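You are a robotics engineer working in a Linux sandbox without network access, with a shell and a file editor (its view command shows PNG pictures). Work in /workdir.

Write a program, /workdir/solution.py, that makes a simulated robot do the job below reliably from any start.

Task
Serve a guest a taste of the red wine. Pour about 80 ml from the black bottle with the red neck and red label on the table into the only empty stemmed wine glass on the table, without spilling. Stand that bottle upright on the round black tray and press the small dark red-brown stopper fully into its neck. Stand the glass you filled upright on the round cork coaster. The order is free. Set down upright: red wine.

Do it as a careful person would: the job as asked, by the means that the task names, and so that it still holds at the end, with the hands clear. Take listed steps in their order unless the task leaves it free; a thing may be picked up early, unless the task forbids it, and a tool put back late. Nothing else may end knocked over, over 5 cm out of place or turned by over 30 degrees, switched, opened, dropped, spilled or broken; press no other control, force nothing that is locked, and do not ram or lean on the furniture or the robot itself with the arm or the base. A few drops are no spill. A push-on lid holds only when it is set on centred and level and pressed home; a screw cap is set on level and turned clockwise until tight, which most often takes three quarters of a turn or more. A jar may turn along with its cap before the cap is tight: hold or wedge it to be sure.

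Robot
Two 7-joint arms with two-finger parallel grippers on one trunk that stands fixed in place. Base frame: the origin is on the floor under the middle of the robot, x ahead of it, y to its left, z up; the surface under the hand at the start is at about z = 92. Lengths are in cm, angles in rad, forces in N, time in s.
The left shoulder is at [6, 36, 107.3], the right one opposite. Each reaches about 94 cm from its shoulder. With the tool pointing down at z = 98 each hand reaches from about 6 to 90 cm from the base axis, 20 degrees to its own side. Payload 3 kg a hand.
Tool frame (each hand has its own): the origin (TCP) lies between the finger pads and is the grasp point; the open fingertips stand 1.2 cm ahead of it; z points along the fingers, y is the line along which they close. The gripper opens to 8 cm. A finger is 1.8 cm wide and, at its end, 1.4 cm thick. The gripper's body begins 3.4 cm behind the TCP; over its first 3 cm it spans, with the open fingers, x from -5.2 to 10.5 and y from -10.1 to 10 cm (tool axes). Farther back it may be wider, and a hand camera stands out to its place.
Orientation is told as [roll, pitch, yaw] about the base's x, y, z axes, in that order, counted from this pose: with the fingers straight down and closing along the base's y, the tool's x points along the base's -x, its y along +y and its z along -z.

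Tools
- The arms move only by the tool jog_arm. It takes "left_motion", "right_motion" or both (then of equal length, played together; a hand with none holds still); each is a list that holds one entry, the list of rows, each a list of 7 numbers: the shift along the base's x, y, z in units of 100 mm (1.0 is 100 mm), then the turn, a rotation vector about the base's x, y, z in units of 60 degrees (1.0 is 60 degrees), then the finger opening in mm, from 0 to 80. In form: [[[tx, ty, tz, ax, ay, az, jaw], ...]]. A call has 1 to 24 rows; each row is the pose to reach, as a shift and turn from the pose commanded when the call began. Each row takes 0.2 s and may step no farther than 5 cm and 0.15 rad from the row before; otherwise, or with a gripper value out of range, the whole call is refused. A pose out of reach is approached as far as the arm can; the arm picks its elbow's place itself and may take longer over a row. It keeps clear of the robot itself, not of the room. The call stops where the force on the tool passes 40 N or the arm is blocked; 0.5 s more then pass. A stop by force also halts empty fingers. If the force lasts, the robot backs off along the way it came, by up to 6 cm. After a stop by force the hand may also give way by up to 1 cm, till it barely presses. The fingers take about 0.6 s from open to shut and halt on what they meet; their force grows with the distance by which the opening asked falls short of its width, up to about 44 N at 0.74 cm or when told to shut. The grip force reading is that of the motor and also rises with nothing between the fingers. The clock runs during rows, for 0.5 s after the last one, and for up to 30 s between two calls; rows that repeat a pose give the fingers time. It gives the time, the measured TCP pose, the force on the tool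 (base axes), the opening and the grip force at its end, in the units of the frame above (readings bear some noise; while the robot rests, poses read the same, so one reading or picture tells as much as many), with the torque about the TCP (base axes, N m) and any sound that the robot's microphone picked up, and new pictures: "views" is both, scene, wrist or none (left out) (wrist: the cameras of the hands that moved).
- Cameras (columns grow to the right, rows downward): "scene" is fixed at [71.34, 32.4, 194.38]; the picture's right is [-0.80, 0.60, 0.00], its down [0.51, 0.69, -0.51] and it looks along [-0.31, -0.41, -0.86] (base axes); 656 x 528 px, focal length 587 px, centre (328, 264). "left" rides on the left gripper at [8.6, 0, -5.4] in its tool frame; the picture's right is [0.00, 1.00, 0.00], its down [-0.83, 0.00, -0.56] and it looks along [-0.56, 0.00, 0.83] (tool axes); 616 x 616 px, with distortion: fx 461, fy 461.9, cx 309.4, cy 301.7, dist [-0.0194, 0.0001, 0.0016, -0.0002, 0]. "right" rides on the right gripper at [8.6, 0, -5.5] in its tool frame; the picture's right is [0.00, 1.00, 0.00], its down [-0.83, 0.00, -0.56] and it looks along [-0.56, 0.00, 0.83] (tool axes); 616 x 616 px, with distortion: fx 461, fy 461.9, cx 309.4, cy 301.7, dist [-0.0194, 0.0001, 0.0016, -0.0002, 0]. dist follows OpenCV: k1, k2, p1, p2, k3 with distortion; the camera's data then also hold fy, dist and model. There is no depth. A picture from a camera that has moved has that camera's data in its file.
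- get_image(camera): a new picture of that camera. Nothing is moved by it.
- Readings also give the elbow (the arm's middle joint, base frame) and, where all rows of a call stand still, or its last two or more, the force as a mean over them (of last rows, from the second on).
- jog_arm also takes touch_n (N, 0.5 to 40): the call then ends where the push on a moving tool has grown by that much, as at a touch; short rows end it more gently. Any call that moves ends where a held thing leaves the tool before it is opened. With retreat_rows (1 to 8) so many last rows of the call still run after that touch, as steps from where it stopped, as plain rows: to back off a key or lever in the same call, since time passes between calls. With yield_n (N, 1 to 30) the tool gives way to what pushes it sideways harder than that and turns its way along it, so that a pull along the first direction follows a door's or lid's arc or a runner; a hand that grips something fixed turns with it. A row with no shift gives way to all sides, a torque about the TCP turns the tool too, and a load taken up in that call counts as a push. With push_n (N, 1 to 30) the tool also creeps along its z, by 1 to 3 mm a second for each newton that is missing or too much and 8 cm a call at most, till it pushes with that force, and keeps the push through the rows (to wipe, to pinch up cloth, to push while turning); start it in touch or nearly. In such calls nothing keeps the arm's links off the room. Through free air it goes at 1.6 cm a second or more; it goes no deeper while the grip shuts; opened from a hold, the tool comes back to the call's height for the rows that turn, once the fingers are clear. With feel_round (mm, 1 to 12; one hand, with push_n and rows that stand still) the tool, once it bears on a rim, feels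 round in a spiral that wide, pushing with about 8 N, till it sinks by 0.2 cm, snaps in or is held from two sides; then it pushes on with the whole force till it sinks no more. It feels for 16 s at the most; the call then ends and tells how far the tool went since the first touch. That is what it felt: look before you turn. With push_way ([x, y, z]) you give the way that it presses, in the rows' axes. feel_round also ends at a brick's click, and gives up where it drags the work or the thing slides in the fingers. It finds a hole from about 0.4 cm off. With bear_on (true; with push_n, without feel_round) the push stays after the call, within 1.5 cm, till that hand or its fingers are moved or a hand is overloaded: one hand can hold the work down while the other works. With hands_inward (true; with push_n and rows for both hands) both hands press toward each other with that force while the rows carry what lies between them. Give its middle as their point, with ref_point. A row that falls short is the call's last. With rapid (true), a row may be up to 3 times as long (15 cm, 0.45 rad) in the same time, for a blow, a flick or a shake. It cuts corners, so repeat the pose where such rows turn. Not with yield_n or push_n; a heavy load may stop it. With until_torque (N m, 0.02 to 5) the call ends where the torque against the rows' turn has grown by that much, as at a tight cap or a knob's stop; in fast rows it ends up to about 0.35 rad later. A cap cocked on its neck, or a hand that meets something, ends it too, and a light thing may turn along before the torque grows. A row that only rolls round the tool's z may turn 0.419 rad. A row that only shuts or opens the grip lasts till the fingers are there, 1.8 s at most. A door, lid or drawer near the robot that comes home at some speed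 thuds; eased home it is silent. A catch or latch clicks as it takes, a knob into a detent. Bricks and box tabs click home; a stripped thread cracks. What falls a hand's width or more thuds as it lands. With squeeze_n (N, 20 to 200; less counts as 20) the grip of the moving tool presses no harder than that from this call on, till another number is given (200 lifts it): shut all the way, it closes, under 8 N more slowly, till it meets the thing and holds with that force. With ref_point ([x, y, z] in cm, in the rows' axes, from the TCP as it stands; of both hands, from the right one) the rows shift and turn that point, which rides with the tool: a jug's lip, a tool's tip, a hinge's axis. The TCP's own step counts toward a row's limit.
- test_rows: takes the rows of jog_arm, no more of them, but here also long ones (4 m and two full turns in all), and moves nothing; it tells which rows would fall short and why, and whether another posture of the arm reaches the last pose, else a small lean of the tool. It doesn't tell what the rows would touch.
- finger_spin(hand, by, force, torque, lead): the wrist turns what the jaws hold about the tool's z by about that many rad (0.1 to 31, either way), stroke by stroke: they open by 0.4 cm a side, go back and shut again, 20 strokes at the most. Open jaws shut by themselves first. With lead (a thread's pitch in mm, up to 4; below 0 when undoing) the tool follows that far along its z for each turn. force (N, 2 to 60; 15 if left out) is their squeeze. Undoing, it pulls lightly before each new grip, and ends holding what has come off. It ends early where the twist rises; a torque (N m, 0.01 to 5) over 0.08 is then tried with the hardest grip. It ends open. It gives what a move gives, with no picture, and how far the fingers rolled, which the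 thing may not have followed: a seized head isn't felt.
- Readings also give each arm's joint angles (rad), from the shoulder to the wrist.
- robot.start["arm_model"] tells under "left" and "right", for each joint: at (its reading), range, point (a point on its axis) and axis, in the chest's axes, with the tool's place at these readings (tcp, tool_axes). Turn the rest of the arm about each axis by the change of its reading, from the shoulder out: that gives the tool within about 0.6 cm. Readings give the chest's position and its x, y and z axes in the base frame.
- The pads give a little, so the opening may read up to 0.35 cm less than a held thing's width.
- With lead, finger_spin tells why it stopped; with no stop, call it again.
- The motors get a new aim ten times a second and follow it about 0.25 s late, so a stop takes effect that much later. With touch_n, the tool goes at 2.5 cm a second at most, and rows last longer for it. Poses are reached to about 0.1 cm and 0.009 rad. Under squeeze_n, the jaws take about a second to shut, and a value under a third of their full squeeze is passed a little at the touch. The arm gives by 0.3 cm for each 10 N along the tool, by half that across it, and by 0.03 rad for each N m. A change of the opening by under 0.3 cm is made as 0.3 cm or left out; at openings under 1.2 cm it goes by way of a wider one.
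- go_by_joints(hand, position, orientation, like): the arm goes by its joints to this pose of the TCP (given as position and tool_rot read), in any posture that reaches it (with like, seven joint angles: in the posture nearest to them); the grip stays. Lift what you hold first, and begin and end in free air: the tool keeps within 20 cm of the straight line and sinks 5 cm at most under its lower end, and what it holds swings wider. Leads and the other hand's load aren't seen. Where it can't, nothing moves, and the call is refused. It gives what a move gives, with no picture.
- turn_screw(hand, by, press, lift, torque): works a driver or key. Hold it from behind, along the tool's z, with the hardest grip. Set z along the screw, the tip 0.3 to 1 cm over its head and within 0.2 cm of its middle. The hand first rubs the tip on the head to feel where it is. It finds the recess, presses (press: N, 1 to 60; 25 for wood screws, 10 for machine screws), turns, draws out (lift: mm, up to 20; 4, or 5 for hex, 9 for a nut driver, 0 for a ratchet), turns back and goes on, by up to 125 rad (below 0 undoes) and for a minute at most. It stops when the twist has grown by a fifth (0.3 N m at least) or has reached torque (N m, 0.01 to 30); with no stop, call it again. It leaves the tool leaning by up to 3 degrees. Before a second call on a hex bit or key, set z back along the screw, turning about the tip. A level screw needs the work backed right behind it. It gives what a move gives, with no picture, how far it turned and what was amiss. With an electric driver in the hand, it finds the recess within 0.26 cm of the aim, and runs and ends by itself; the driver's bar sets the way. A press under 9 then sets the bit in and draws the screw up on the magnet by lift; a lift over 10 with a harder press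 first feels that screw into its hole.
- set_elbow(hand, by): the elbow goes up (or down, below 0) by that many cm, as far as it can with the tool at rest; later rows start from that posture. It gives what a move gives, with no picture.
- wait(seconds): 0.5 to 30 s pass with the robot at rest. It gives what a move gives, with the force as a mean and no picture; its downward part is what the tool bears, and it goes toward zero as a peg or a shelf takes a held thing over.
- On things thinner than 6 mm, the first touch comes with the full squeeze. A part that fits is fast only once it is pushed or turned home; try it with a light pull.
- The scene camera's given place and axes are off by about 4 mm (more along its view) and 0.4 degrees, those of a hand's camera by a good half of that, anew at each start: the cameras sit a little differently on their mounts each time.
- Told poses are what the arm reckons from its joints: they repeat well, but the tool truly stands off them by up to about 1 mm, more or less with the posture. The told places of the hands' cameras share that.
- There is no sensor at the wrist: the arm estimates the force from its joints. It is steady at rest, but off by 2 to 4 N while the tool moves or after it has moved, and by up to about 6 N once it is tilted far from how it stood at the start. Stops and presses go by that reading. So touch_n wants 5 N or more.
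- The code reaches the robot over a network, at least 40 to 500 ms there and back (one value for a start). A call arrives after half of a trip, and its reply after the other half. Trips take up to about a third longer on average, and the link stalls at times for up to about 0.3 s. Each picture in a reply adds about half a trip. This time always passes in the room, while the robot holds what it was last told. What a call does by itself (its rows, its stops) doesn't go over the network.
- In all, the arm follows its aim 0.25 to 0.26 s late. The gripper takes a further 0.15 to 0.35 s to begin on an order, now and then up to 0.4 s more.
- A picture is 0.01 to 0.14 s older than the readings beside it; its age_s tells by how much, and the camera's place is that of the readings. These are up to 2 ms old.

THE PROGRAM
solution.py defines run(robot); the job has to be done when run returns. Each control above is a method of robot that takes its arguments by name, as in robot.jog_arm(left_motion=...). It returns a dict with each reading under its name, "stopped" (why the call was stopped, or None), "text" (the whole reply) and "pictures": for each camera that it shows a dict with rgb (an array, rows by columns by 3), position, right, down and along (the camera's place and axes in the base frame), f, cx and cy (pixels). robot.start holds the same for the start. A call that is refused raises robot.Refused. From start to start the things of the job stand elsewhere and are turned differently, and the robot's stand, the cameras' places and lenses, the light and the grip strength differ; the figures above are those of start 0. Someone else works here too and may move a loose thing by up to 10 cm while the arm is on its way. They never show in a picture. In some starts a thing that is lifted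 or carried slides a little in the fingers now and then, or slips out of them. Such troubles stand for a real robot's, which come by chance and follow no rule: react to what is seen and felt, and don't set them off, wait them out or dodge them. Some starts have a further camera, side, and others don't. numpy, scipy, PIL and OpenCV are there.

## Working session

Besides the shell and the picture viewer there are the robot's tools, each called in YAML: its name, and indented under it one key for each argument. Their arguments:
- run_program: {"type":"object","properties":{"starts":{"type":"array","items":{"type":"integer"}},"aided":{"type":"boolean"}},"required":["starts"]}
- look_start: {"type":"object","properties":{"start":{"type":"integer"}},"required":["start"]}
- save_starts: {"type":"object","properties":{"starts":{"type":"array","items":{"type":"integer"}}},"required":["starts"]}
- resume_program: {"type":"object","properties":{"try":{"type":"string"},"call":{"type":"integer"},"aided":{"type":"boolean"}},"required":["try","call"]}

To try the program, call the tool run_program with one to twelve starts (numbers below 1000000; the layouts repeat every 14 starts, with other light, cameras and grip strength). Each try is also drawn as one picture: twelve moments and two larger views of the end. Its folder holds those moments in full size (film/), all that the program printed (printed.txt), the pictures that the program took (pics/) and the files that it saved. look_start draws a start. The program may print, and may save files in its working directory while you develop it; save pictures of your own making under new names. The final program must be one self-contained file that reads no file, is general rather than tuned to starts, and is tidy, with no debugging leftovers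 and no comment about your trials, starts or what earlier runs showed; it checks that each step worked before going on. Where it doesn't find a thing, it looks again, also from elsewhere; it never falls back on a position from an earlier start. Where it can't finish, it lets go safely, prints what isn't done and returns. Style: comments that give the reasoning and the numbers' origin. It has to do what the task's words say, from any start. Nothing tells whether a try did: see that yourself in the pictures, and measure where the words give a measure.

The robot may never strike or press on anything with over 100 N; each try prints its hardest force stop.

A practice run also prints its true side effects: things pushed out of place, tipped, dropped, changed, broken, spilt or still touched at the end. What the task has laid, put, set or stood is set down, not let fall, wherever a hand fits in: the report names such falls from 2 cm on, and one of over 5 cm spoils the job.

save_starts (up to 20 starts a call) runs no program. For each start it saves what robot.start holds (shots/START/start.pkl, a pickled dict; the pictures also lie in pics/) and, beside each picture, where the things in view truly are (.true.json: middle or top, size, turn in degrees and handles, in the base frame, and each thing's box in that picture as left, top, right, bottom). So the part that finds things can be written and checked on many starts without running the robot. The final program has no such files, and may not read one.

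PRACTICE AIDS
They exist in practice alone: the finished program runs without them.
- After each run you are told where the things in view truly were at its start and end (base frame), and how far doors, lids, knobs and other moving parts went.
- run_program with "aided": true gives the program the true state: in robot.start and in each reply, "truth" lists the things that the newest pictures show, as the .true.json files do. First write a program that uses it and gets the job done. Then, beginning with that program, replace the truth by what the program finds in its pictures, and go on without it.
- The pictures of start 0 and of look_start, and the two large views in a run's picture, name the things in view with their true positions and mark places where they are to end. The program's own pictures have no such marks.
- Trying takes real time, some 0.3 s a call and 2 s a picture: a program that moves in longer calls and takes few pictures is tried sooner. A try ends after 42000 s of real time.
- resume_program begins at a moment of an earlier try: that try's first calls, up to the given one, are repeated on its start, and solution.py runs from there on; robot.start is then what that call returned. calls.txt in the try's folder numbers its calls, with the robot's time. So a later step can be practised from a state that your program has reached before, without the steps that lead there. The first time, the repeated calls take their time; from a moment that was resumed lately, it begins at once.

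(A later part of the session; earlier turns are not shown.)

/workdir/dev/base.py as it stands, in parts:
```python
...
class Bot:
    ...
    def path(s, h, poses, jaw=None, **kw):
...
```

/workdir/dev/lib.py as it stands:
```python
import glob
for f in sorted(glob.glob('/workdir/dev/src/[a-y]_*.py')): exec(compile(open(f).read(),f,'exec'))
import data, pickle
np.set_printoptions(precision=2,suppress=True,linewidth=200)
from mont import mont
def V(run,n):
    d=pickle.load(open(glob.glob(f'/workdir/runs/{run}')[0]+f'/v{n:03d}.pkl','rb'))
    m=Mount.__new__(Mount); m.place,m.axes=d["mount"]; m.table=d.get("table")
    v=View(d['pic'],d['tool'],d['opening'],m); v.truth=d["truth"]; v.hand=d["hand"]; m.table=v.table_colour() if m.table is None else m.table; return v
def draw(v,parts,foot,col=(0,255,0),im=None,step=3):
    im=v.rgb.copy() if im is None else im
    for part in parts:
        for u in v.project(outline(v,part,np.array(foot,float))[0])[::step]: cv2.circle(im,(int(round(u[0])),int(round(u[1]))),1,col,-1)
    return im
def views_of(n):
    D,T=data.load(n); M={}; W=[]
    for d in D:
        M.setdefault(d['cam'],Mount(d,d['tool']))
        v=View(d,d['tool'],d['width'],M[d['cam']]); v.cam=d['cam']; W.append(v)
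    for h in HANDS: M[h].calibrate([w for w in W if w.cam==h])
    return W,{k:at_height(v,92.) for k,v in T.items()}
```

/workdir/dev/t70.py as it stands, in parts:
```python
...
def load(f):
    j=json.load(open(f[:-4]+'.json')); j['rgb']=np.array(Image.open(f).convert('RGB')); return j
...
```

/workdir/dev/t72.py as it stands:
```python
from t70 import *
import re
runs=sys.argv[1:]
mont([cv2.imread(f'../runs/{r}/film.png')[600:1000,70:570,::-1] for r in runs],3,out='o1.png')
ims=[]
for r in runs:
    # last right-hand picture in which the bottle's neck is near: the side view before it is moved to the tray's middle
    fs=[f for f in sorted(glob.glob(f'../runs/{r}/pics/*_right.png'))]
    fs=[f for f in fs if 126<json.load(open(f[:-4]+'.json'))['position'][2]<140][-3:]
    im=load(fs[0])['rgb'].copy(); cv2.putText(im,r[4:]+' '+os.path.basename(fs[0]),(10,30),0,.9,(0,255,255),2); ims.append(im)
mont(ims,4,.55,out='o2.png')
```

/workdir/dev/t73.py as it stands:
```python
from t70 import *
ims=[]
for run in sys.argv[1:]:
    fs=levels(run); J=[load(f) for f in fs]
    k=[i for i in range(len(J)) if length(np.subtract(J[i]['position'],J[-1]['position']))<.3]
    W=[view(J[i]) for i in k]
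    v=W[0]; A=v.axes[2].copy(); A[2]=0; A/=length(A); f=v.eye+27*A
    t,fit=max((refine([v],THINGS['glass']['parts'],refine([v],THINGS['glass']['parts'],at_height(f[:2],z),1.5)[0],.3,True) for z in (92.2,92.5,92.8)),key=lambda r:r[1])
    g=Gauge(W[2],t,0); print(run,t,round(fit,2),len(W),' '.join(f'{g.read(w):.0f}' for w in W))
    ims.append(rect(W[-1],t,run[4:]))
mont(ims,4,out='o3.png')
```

```bash
cd /workdir/dev; cat ../runs/033_start97/printed.txt; ls ../runs/033_start97/film; python3 - <<'E'
import glob,json,os
import numpy as np
for f in sorted(glob.glob('/workdir/runs/033_start97/pics/*.json')):
    j=json.load(open(f)); print(os.path.basename(f)[:-5],np.round(j['position']).astype(int),round(j['along'][2],1),end=' | ')
E
```

```text
Trouble: the bottle slid 5.7 cm through the fingers.
Trouble: the bottle's neck isn't where the hand should hold it.
Trouble: the right jaws shut to 2.43 cm, not to 3.0 cm.
Trouble: the bottle doesn't stay on the tray.
Trouble: the bottle doesn't stay on the tray.
Trouble: the right jaws shut to 0.0 cm, not to 7.5 cm.
Not done: pouring 80 ml (the glass holds 0 ml).
Not done: pressing the stopper in.
Not done: standing the glass on the coaster.
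00_0s.png
01_51s.png
02_73s.png
03_109s.png
04_137s.png
05_173s.png
06_215s.png
07_274s.png
08_353s.png
09_460s.png
10_580s.png
11_708s.png
000_left [ 32   6 142] -0.8 | 000_right [ 22 -27 155] -0.8 | 000_scene [115 -42 176] -0.6 | 000_side [ 80  62 176] -0.6 | 003_left [ 52  24 148] -1.0 | 005_right [ 52 -22 148] -1.0 | 008_right [ 70 -26 150] -1.0 | 012_left [ 70  24 150] -1.0 | 014_left [ 66  -1 150] -1.0 | 019_left [ 73 -14 147] -1.0 | 023_left [ 72 -15 135] -1.0 | 026_left [ 72 -15 126] -1.0 | 030_left [ 73 -15 126] -1.0 | 035_left [ 73 -15 125] -1.0 | 038_left [ 63   4 126] -1.0 | 041_left [ 63   4 126] -1.0 | 045_left [ 56  16 126] -1.0 | 048_left [ 56  16 126] -1.0 | 051_left [ 57  16 126] -1.0 | 060_left [ 47  35 146] -0.8 | 061_left [ 47  35 146] -0.8 | 065_right [ 71 -17 147] -0.8 | 068_right [ 71 -17 139] -0.8 | 072_right [ 76 -25 130] -0.8 | 075_right [ 76 -25 130] -0.8 | 079_right [ 77 -25 130] -0.8 | 084_right [ 78 -29 135] -0.8 | 093_left [ 47  35 146] -0.8 | 097_right [ 71 -18 147] -0.8 | 100_right [ 71 -17 139] -0.8 | 104_right [ 76 -25 130] -0.8 | 107_right [ 76 -25 130] -0.8 | 110_right [ 77 -25 130] -0.8 | 115_right [ 78 -29 134] -0.8 | 118_right [ 60  -7 135] -0.8 | 121_left [ 47  35 146] -0.8 | 124_left [ 47  35 146] -0.8 | 131_left [ 47  35 146] -0.8 | 132_left [ 47  35 146] -0.8 | 136_left [ 47  35 146] -0.8 | 137_right [ 39   1 112] -0.6 | 146_left [ 41  39 104] 0.0 | 159_left [ 48  29 147] -1.0 | 161_right [ 48 -17 147] -1.0 | 164_right [ 66 -21 148] -1.0 | 167_left [ 66  29 148] -1.0 | 169_left [ 62   3 148] -1.0 | 173_left [ 48  30 146] -0.8 | 176_left [ 46  35 146] -0.8 | 179_right [ 39  -2 147] -0.8 | 183_right [ 40   0 140] -0.8 | 186_right [ 49   1 130] -0.8 | 189_right [ 49   1 131] -0.8 | 202_left [ 51  18 147] -1.0 | 205_right [ 51 -28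 147] -1.0 | 207_right [ 69 -32 148] -1.0 | 210_left [ 69  18 148] -1.0 | 212_left [ 64  -7 148] -1.0 | 216_left [ 46  36 146] -0.8 | 219_right [ 38   4 147] -0.8 | 222_right [ 39   3 139] -0.8 | 225_right [ 48   3 130] -0.8 | 228_right [ 48   3 130] -0.8 | 233_right [ 52   2 133] -0.8 | 234_right [ 52   2 133] -0.8 | 237_left [ 46  36 146] -0.8 | 240_left [ 46  36 146] -0.8 | 246_left [ 46  36 146] -0.8 | 247_left [ 46  36 146] -0.8 | 251_right [ 37   2 147] -0.8 | 254_right [ 37   4 139] -0.8 | 257_right [ 46   2 131] -0.8 | 260_right [ 46   3 131] -0.8 | 263_right [ 46   3 130] -0.8 | 268_right [ 50   2 133] -0.8 | 269_right [ 50   2 133] -0.8 | 272_left [ 46  36 146] -0.8 | 275_left [ 46  36 146] -0.8 | 281_left [ 46  36 146] -0.8 | 282_left [ 46  36 146] -0.8 | 286_right [ 36   2 147] -0.8 | 289_right [ 37   4 140] -0.8 | 292_right [ 46   3 131] -0.8 | 295_right [ 46   3 131] -0.8 | 299_right [ 50   2 132] -0.8 | 300_right [ 50   2 132] -0.8 | 303_left [ 46  36 146] -0.8 | 307_left [ 46  36 146] -0.8 | 313_left [ 46  36 146] -0.8 | 314_left [ 46  36 146] -0.8 | 317_right [ 36   2 147] -0.8 | 320_right [ 37   4 140] -0.8 | 323_right [ 46   3 130] -0.8 | 326_right [ 46   3 130] -0.8 | 330_right [ 46   2 131] -0.8 | 334_right [ 50   2 133] -0.8 | 335_right [ 50   3 133] -0.8 | 338_left [ 46  36 146] -0.8 | 341_left [ 46  36 146] -0.8 | 347_left [ 46  36 146] -0.8 | 353_left [ 57  27 147] -1.0 | 355_right [ 57 -19 147] -1.0 | 357_right [ 75 -23 148] -1.0 | 360_left [ 75  27 148] -1.0 | 362_left [ 71   2 148] -1.0 | 366_left [ 49  28 146] -0.8 | 369_left [ 46  35 146] -0.8 | 372_right [ 36   2 147] -0.8 | 375_right [ 37   4 139] -0.8 | 378_right [ 46   3 130] -0.8 | 381_right [ 46   3 130] -0.8 | 384_right [ 46   3 131] -0.8 | 389_right [ 50   2 133] -0.8 | 390_right [ 50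   2 133] -0.8 | 393_left [ 46  35 146] -0.8 | 396_left [ 46  35 146] -0.8 | 402_left [ 46  35 146] -0.8 | 403_left [ 46  35 146] -0.8 | 406_right [ 37   2 147] -0.8 | 409_right [ 37   4 140] -0.8 | 412_right [ 46   3 130] -0.8 | 416_right [ 46   3 130] -0.8 | 419_right [ 46   3 131] -0.8 | 423_right [ 50   3 133] -0.8 | 424_right [ 50   3 133] -0.8 | 427_left [ 46  35 146] -0.8 | 430_left [ 46  35 146] -0.8 | 436_left [ 46  35 146] -0.8 | 437_left [ 46  35 146] -0.8 | 440_right [ 36   2 147] -0.8 | 444_right [ 37   4 140] -0.8 | 447_right [ 46   3 130] -0.8 | 450_right [ 46   3 130] -0.8 | 453_right [ 46   3 131] -0.8 | 457_right [ 50   2 133] -0.8 | 458_right [ 50   2 132] -0.8 | 461_left [ 46  35 146] -0.8 | 464_left [ 46  35 146] -0.8 | 470_left [ 46  35 146] -0.8 | 472_left [ 46  35 146] -0.8 | 475_right [ 37   2 147] -0.8 | 478_right [ 37   4 139] -0.8 | 481_right [ 46   3 130] -0.8 | 484_right [ 46   3 131] -0.8 | 488_right [ 50   2 133] -0.8 | 489_right [ 50   2 133] -0.8 | 492_left [ 46  35 146] -0.8 | 495_left [ 46  35 146] -0.8 | 502_left [ 46  35 146] -0.8 | 507_left [ 47  26 147] -1.0 | 509_right [ 47 -20 147] -1.0 | 511_right [ 64 -24 148] -1.0 | 514_left [ 64  26 148] -1.0 | 516_left [ 60   1 148] -1.0 | 520_left [ 49  28 146] -0.8 | 523_left [ 47  35 146] -0.8 | 526_left [ 47  35 146] -0.8 | 527_right [ 39   0 112] -0.6 | 
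```

View /workdir/runs/033_start97/film.png

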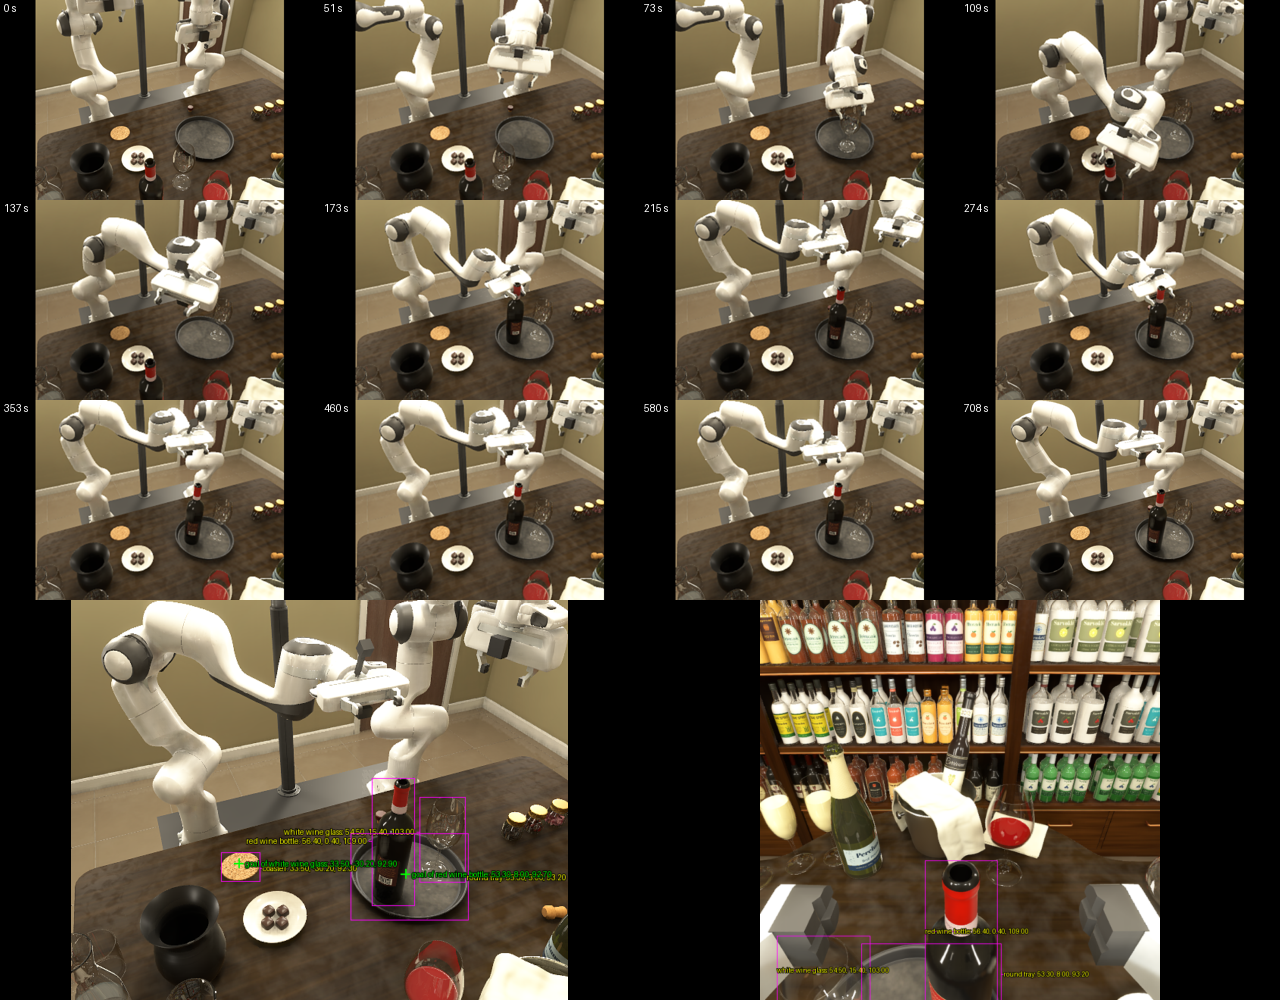

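```bash
cd /workdir/dev; R=$(cd ../runs; ls -d 033_* | grep -v start97); echo $R; python3 t73.py $R; python3 t72.py $R; ls -la o1.png o2.png o3.png; diff <(cat /workdir/solution.py | md5sum) <(cat /workdir/solution.py | md5sum)
```

```text
033_start100 033_start101 033_start90 033_start91 033_start92 033_start93 033_start94 033_start95 033_start96 033_start98 033_start99
033_start100 [53.85 20.46 92.64] 0.41 33 0 0 0 0 0 0 0 0 0 0 0 0 0 0 0 0 0 0 8 22 42 45 41 41 52 62 60 64 74 69 81 83 87
033_start101 [53.54 21.07 92.34] 0.38 43 0 0 0 0 0 0 0 0 0 0 0 0 0 0 0 0 0 0 0 0 0 0 0 0 0 5 25 33 37 38 60 64 61 57 64 67 64 76 71 65 85 87 85
033_start90 [53.83 15.74 92.53] 0.42 35 0 0 0 0 0 0 0 0 0 0 0 0 0 0 0 0 0 0 0 11 19 28 29 51 45 52 54 52 57 57 69 64 78 80 83
033_start91 [63.01 16.12 92.59] 0.42 37 0 0 0 0 0 0 0 0 0 0 0 0 0 0 0 0 0 0 0 15 26 34 45 50 58 67 57 61 65 73 69 74 73 76 81 85 85
033_start92 [54.36  9.13 92.2 ] 0.31 27 0 0 0 0 0 0 0 0 0 0 0 0 0 0 5 15 17 22 33 38 52 52 61 62 74 67 67
033_start93 [55.25 27.48 92.24] 0.37 36 0 0 0 0 0 0 0 0 0 0 0 0 0 0 0 0 0 0 0 0 18 31 31 48 48 47 65 62 65 64 73 80 80 81 83 83
033_start94 [53.94 15.79 92.61] 0.41 30 0 0 0 0 0 0 0 0 0 0 0 0 0 0 0 0 0 0 12 20 38 40 37 54 57 60 71 76 81 80
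033_start95 [58.35 18.09 92.54] 0.4 35 0 0 0 0 0 0 0 0 0 0 0 0 0 0 0 4 16 28 29 52 54 76 73 73 73 85 73 85 87 85 85 87 87 76 76
033_start96 [51.19 21.99 92.2 ] 0.45 36 0 0 0 0 0 0 0 0 0 0 0 0 0 0 0 0 0 0 0 0 7 7 11 16 24 27 41 48 41 48 47 51 60 80 74 73
033_start98 [51.16 10.06 92.24] 0.44 27 0 0 0 0 0 0 0 0 0 0 0 0 0 0 0 0 15 24 52 51 58 51 58 62 81 78 78
033_start99 [54.2  15.36 92.76] 0.4 33 0 0 0 0 0 0 0 0 0 0 0 0 0 0 0 0 0 0 17 21 24 27 28 22 37 37 44 60 58 61 71 71 71
-rw-r--r-- 1 agent agent 3228648 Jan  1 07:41 o1.png
-rw-r--r-- 1 agent agent 2119228 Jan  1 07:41 o2.png
-rw-r--r-- 1 agent agent 1583116 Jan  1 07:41 o3.png
```

View /workdir/dev/o1.png

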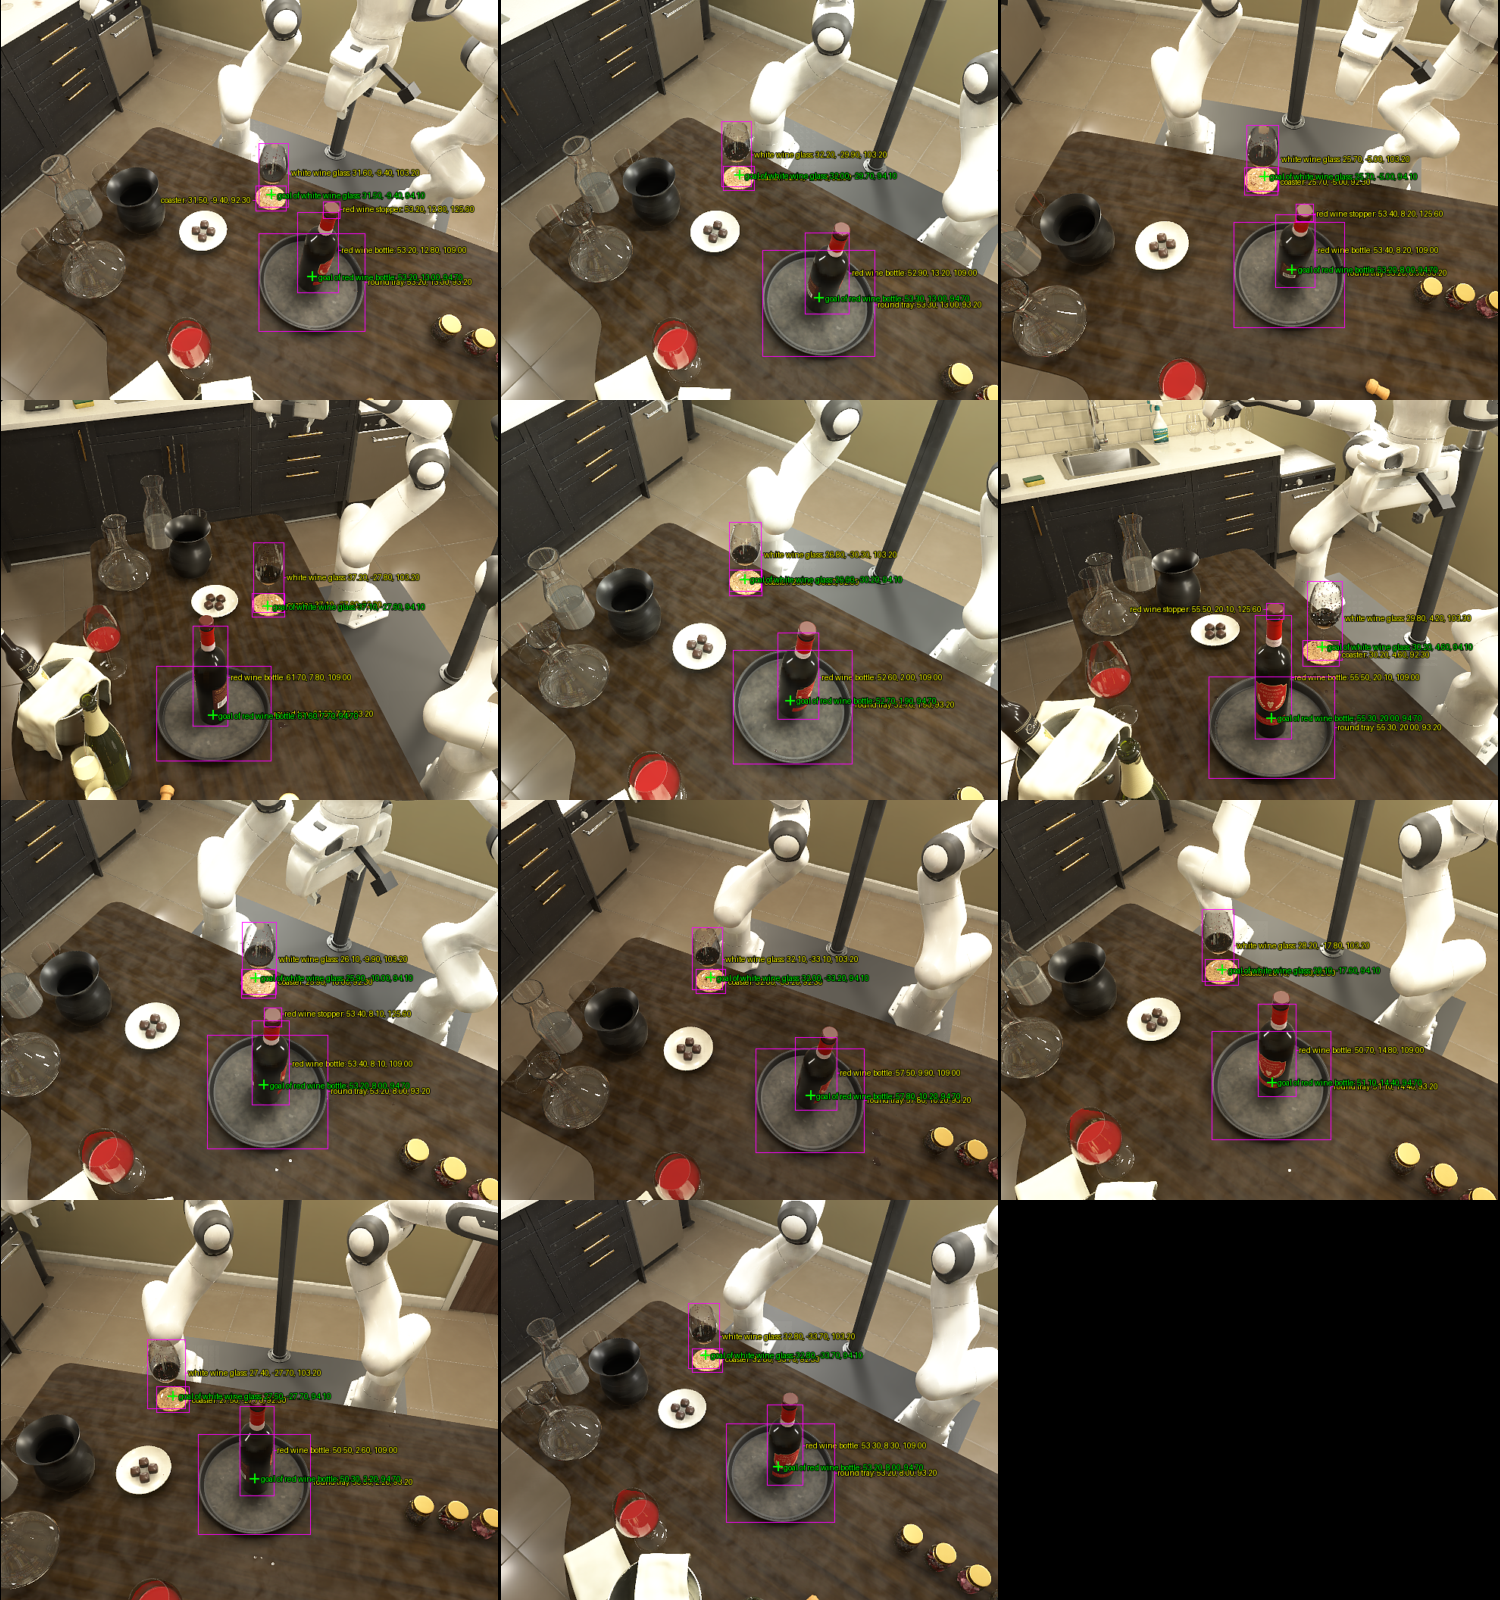

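View /workdir/dev/o2.png

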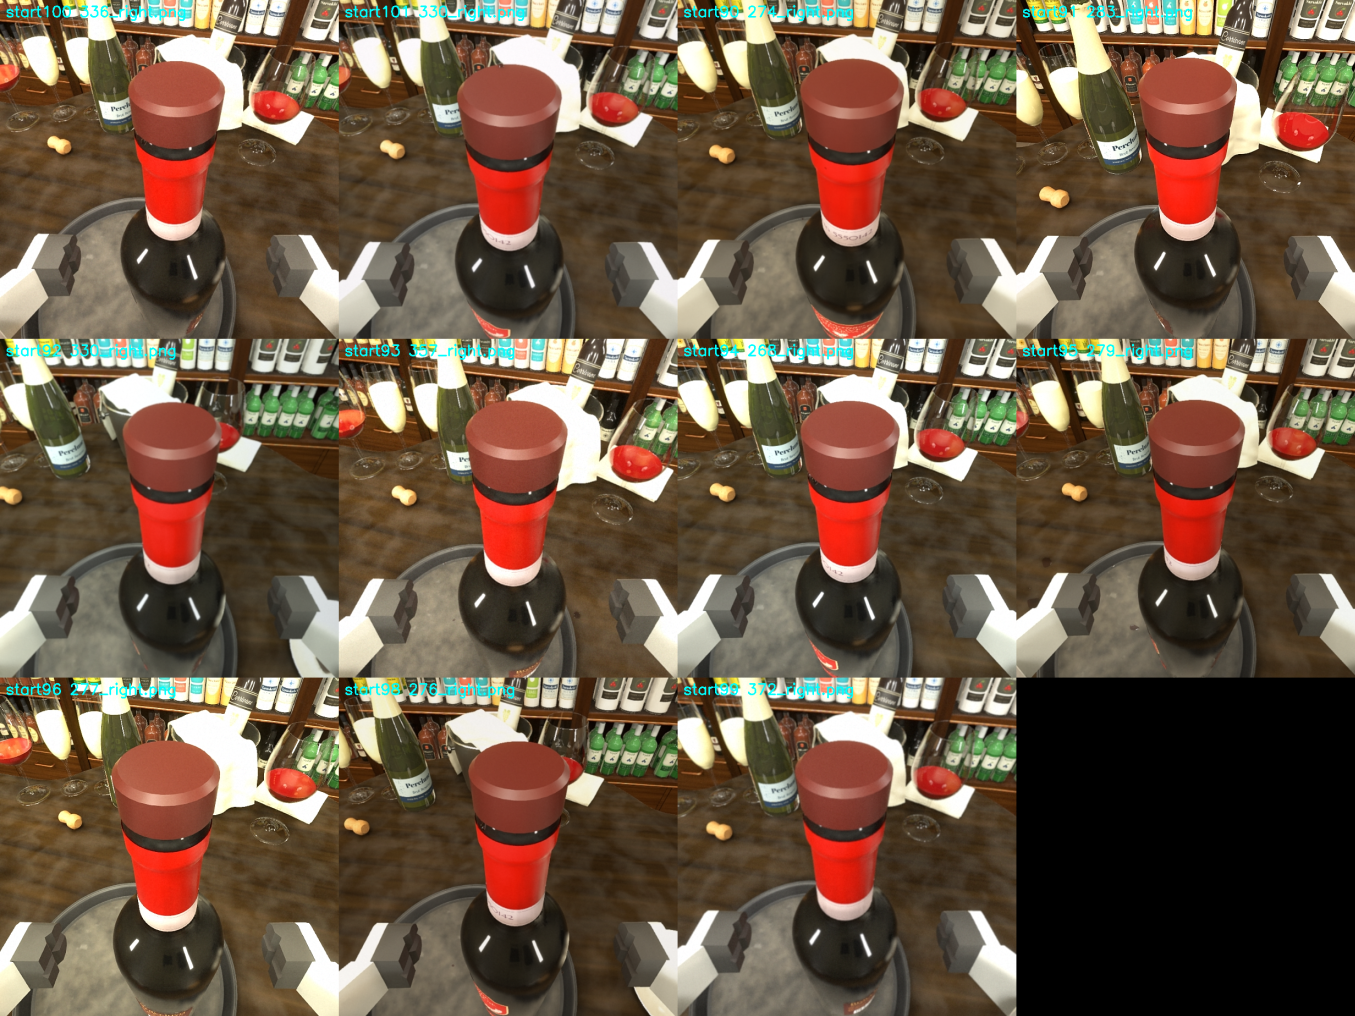

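View /workdir/dev/o3.png

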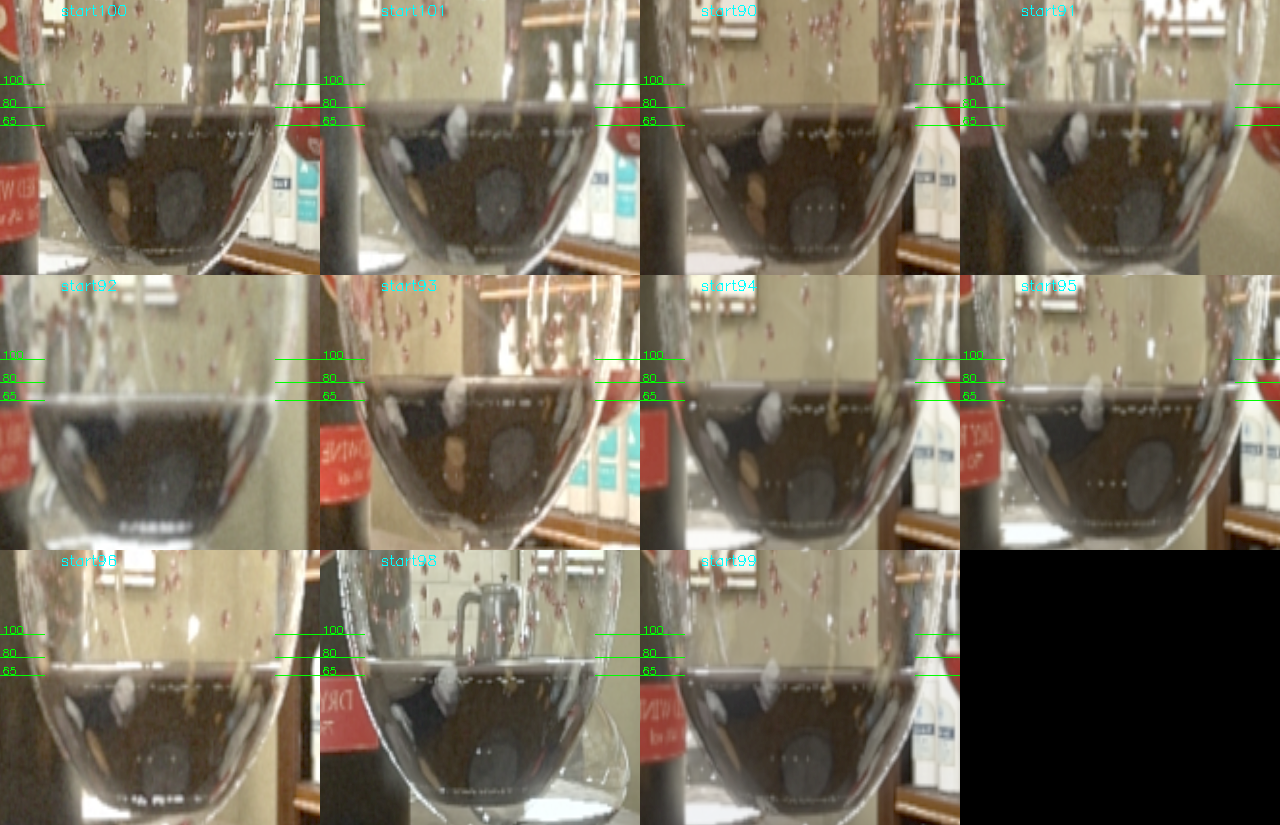

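```bash
cd /workdir/dev; cat ../runs/033_start97/printed.txt; cat ../runs/033_start92/printed.txt; cat t70.py; cat t73.py; ls ../runs/033_start97/; wc -l src/*.py
```

```text
Trouble: the bottle slid 5.7 cm through the fingers.
Trouble: the bottle's neck isn't where the hand should hold it.
Trouble: the right jaws shut to 2.43 cm, not to 3.0 cm.
Trouble: the bottle doesn't stay on the tray.
Trouble: the bottle doesn't stay on the tray.
Trouble: the right jaws shut to 0.0 cm, not to 7.5 cm.
Not done: pouring 80 ml (the glass holds 0 ml).
Not done: pressing the stopper in.
Not done: standing the glass on the coaster.
Trouble: the bottle slid 2.8 cm through the fingers.
Trouble: the left hand lost its hold.
Trouble: the left hand lost its hold.
Served 76 ml.
from lib import *
import json,sys,os
from PIL import Image
def load(f):
    j=json.load(open(f[:-4]+'.json')); j['rgb']=np.array(Image.open(f).convert('RGB')); return j
def view(j):
    # the tool from the told camera
    A=np.array([j['right'],j['down'],j['along']]); T=np.array([[0,1,0],[-.83,0,-.56],[-.56,0,.83]]); T/=length(T)[:,None]
    R=A.T@T; p=np.array(j['position'])-R@[8.6,0,-5.45]
    m=Mount(j,(p,R)); m.table=np.array([4.45,.2,.31]); return View(j,(p,R),8.0,m)
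def levels(run):
    fs=[f for f in sorted(glob.glob(f'../runs/{run}/pics/*_left.png')) if abs(json.load(open(f[:-4]+'.json'))['along'][2])<.1 and json.load(open(f[:-4]+'.json'))['position'][2]<108]
    return fs
def foot(v):
    A=v.axes[2].copy(); A[2]=0; A/=length(A); f=v.eye+27*A; f[2]=92.4
    f=refine([v],THINGS['glass']['parts'],f,1.2,True)[0]; return refine([v],THINGS['glass']['parts'],f,.4,True)
def rect(v,t,label):
    across = at_height(toward(bearing(t - v.eye) + 90), 0.0)
    H=np.arange(14.5,9,-0.02); X=np.arange(-4.8,4.8,0.03)
    im=sample(v.rgb,v.project(t+H[:,None,None]*UP+X[None,:,None]*across)).copy()
    im=(255*(im/255.)**0.6).astype(np.uint8)
    for h,c in ((12.0,'65'),(12.35,'80'),(12.8,'100')):
        r=int((14.5-h)/0.02); im[r,:45]=(0,255,0); im[r,-45:]=(0,255,0); cv2.putText(im,c,(2,r-1),0,.35,(0,255,0))
    cv2.putText(im,label,(60,15),0,.5,(0,255,255)); return im
if __name__=='__main__':
    ims=[]
    for run in sys.argv[1:]:
        fs=levels(run); W=[view(load(f)) for f in fs]
        # first flow picture follows the two checks at the dry tilt
        t,fit=foot(W[-len(W)+0]); 
        P=[json.load(open(f[:-4]+'.json'))['position'] for f in fs]
        k=[i for i in range(len(W)) if length(np.subtract(P[i],P[-1]))<.3]
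        t,fit=foot(W[k[0]]); g=Gauge(W[k[min(2,len(k)-1)]],t,0)
        print(run,t,round(fit,2),' '.join(f'{g.read(W[i]):.0f}' for i in k))
        ims.append(rect(W[-1],t,run[4:]))
    mont(ims,4)
from t70 import *
ims=[]
for run in sys.argv[1:]:
    fs=levels(run); J=[load(f) for f in fs]
    k=[i for i in range(len(J)) if length(np.subtract(J[i]['position'],J[-1]['position']))<.3]
    W=[view(J[i]) for i in k]
    v=W[0]; A=v.axes[2].copy(); A[2]=0; A/=length(A); f=v.eye+27*A
    t,fit=max((refine([v],THINGS['glass']['parts'],refine([v],THINGS['glass']['parts'],at_height(f[:2],z),1.5)[0],.3,True) for z in (92.2,92.5,92.8)),key=lambda r:r[1])
    g=Gauge(W[2],t,0); print(run,t,round(fit,2),len(W),' '.join(f'{g.read(w):.0f}' for w in W))
    ims.append(rect(W[-1],t,run[4:]))
mont(ims,4,out='o3.png')
calls.txt
film
film.png
pics
printed.txt
solution.py
  120 src/a_head.py
  165 src/b_view.py
  188 src/c_find.py
  110 src/d_room.py
  267 src/e_arm.py
  204 src/f_pour.py
  674 src/g_job.py
 1728 total
```

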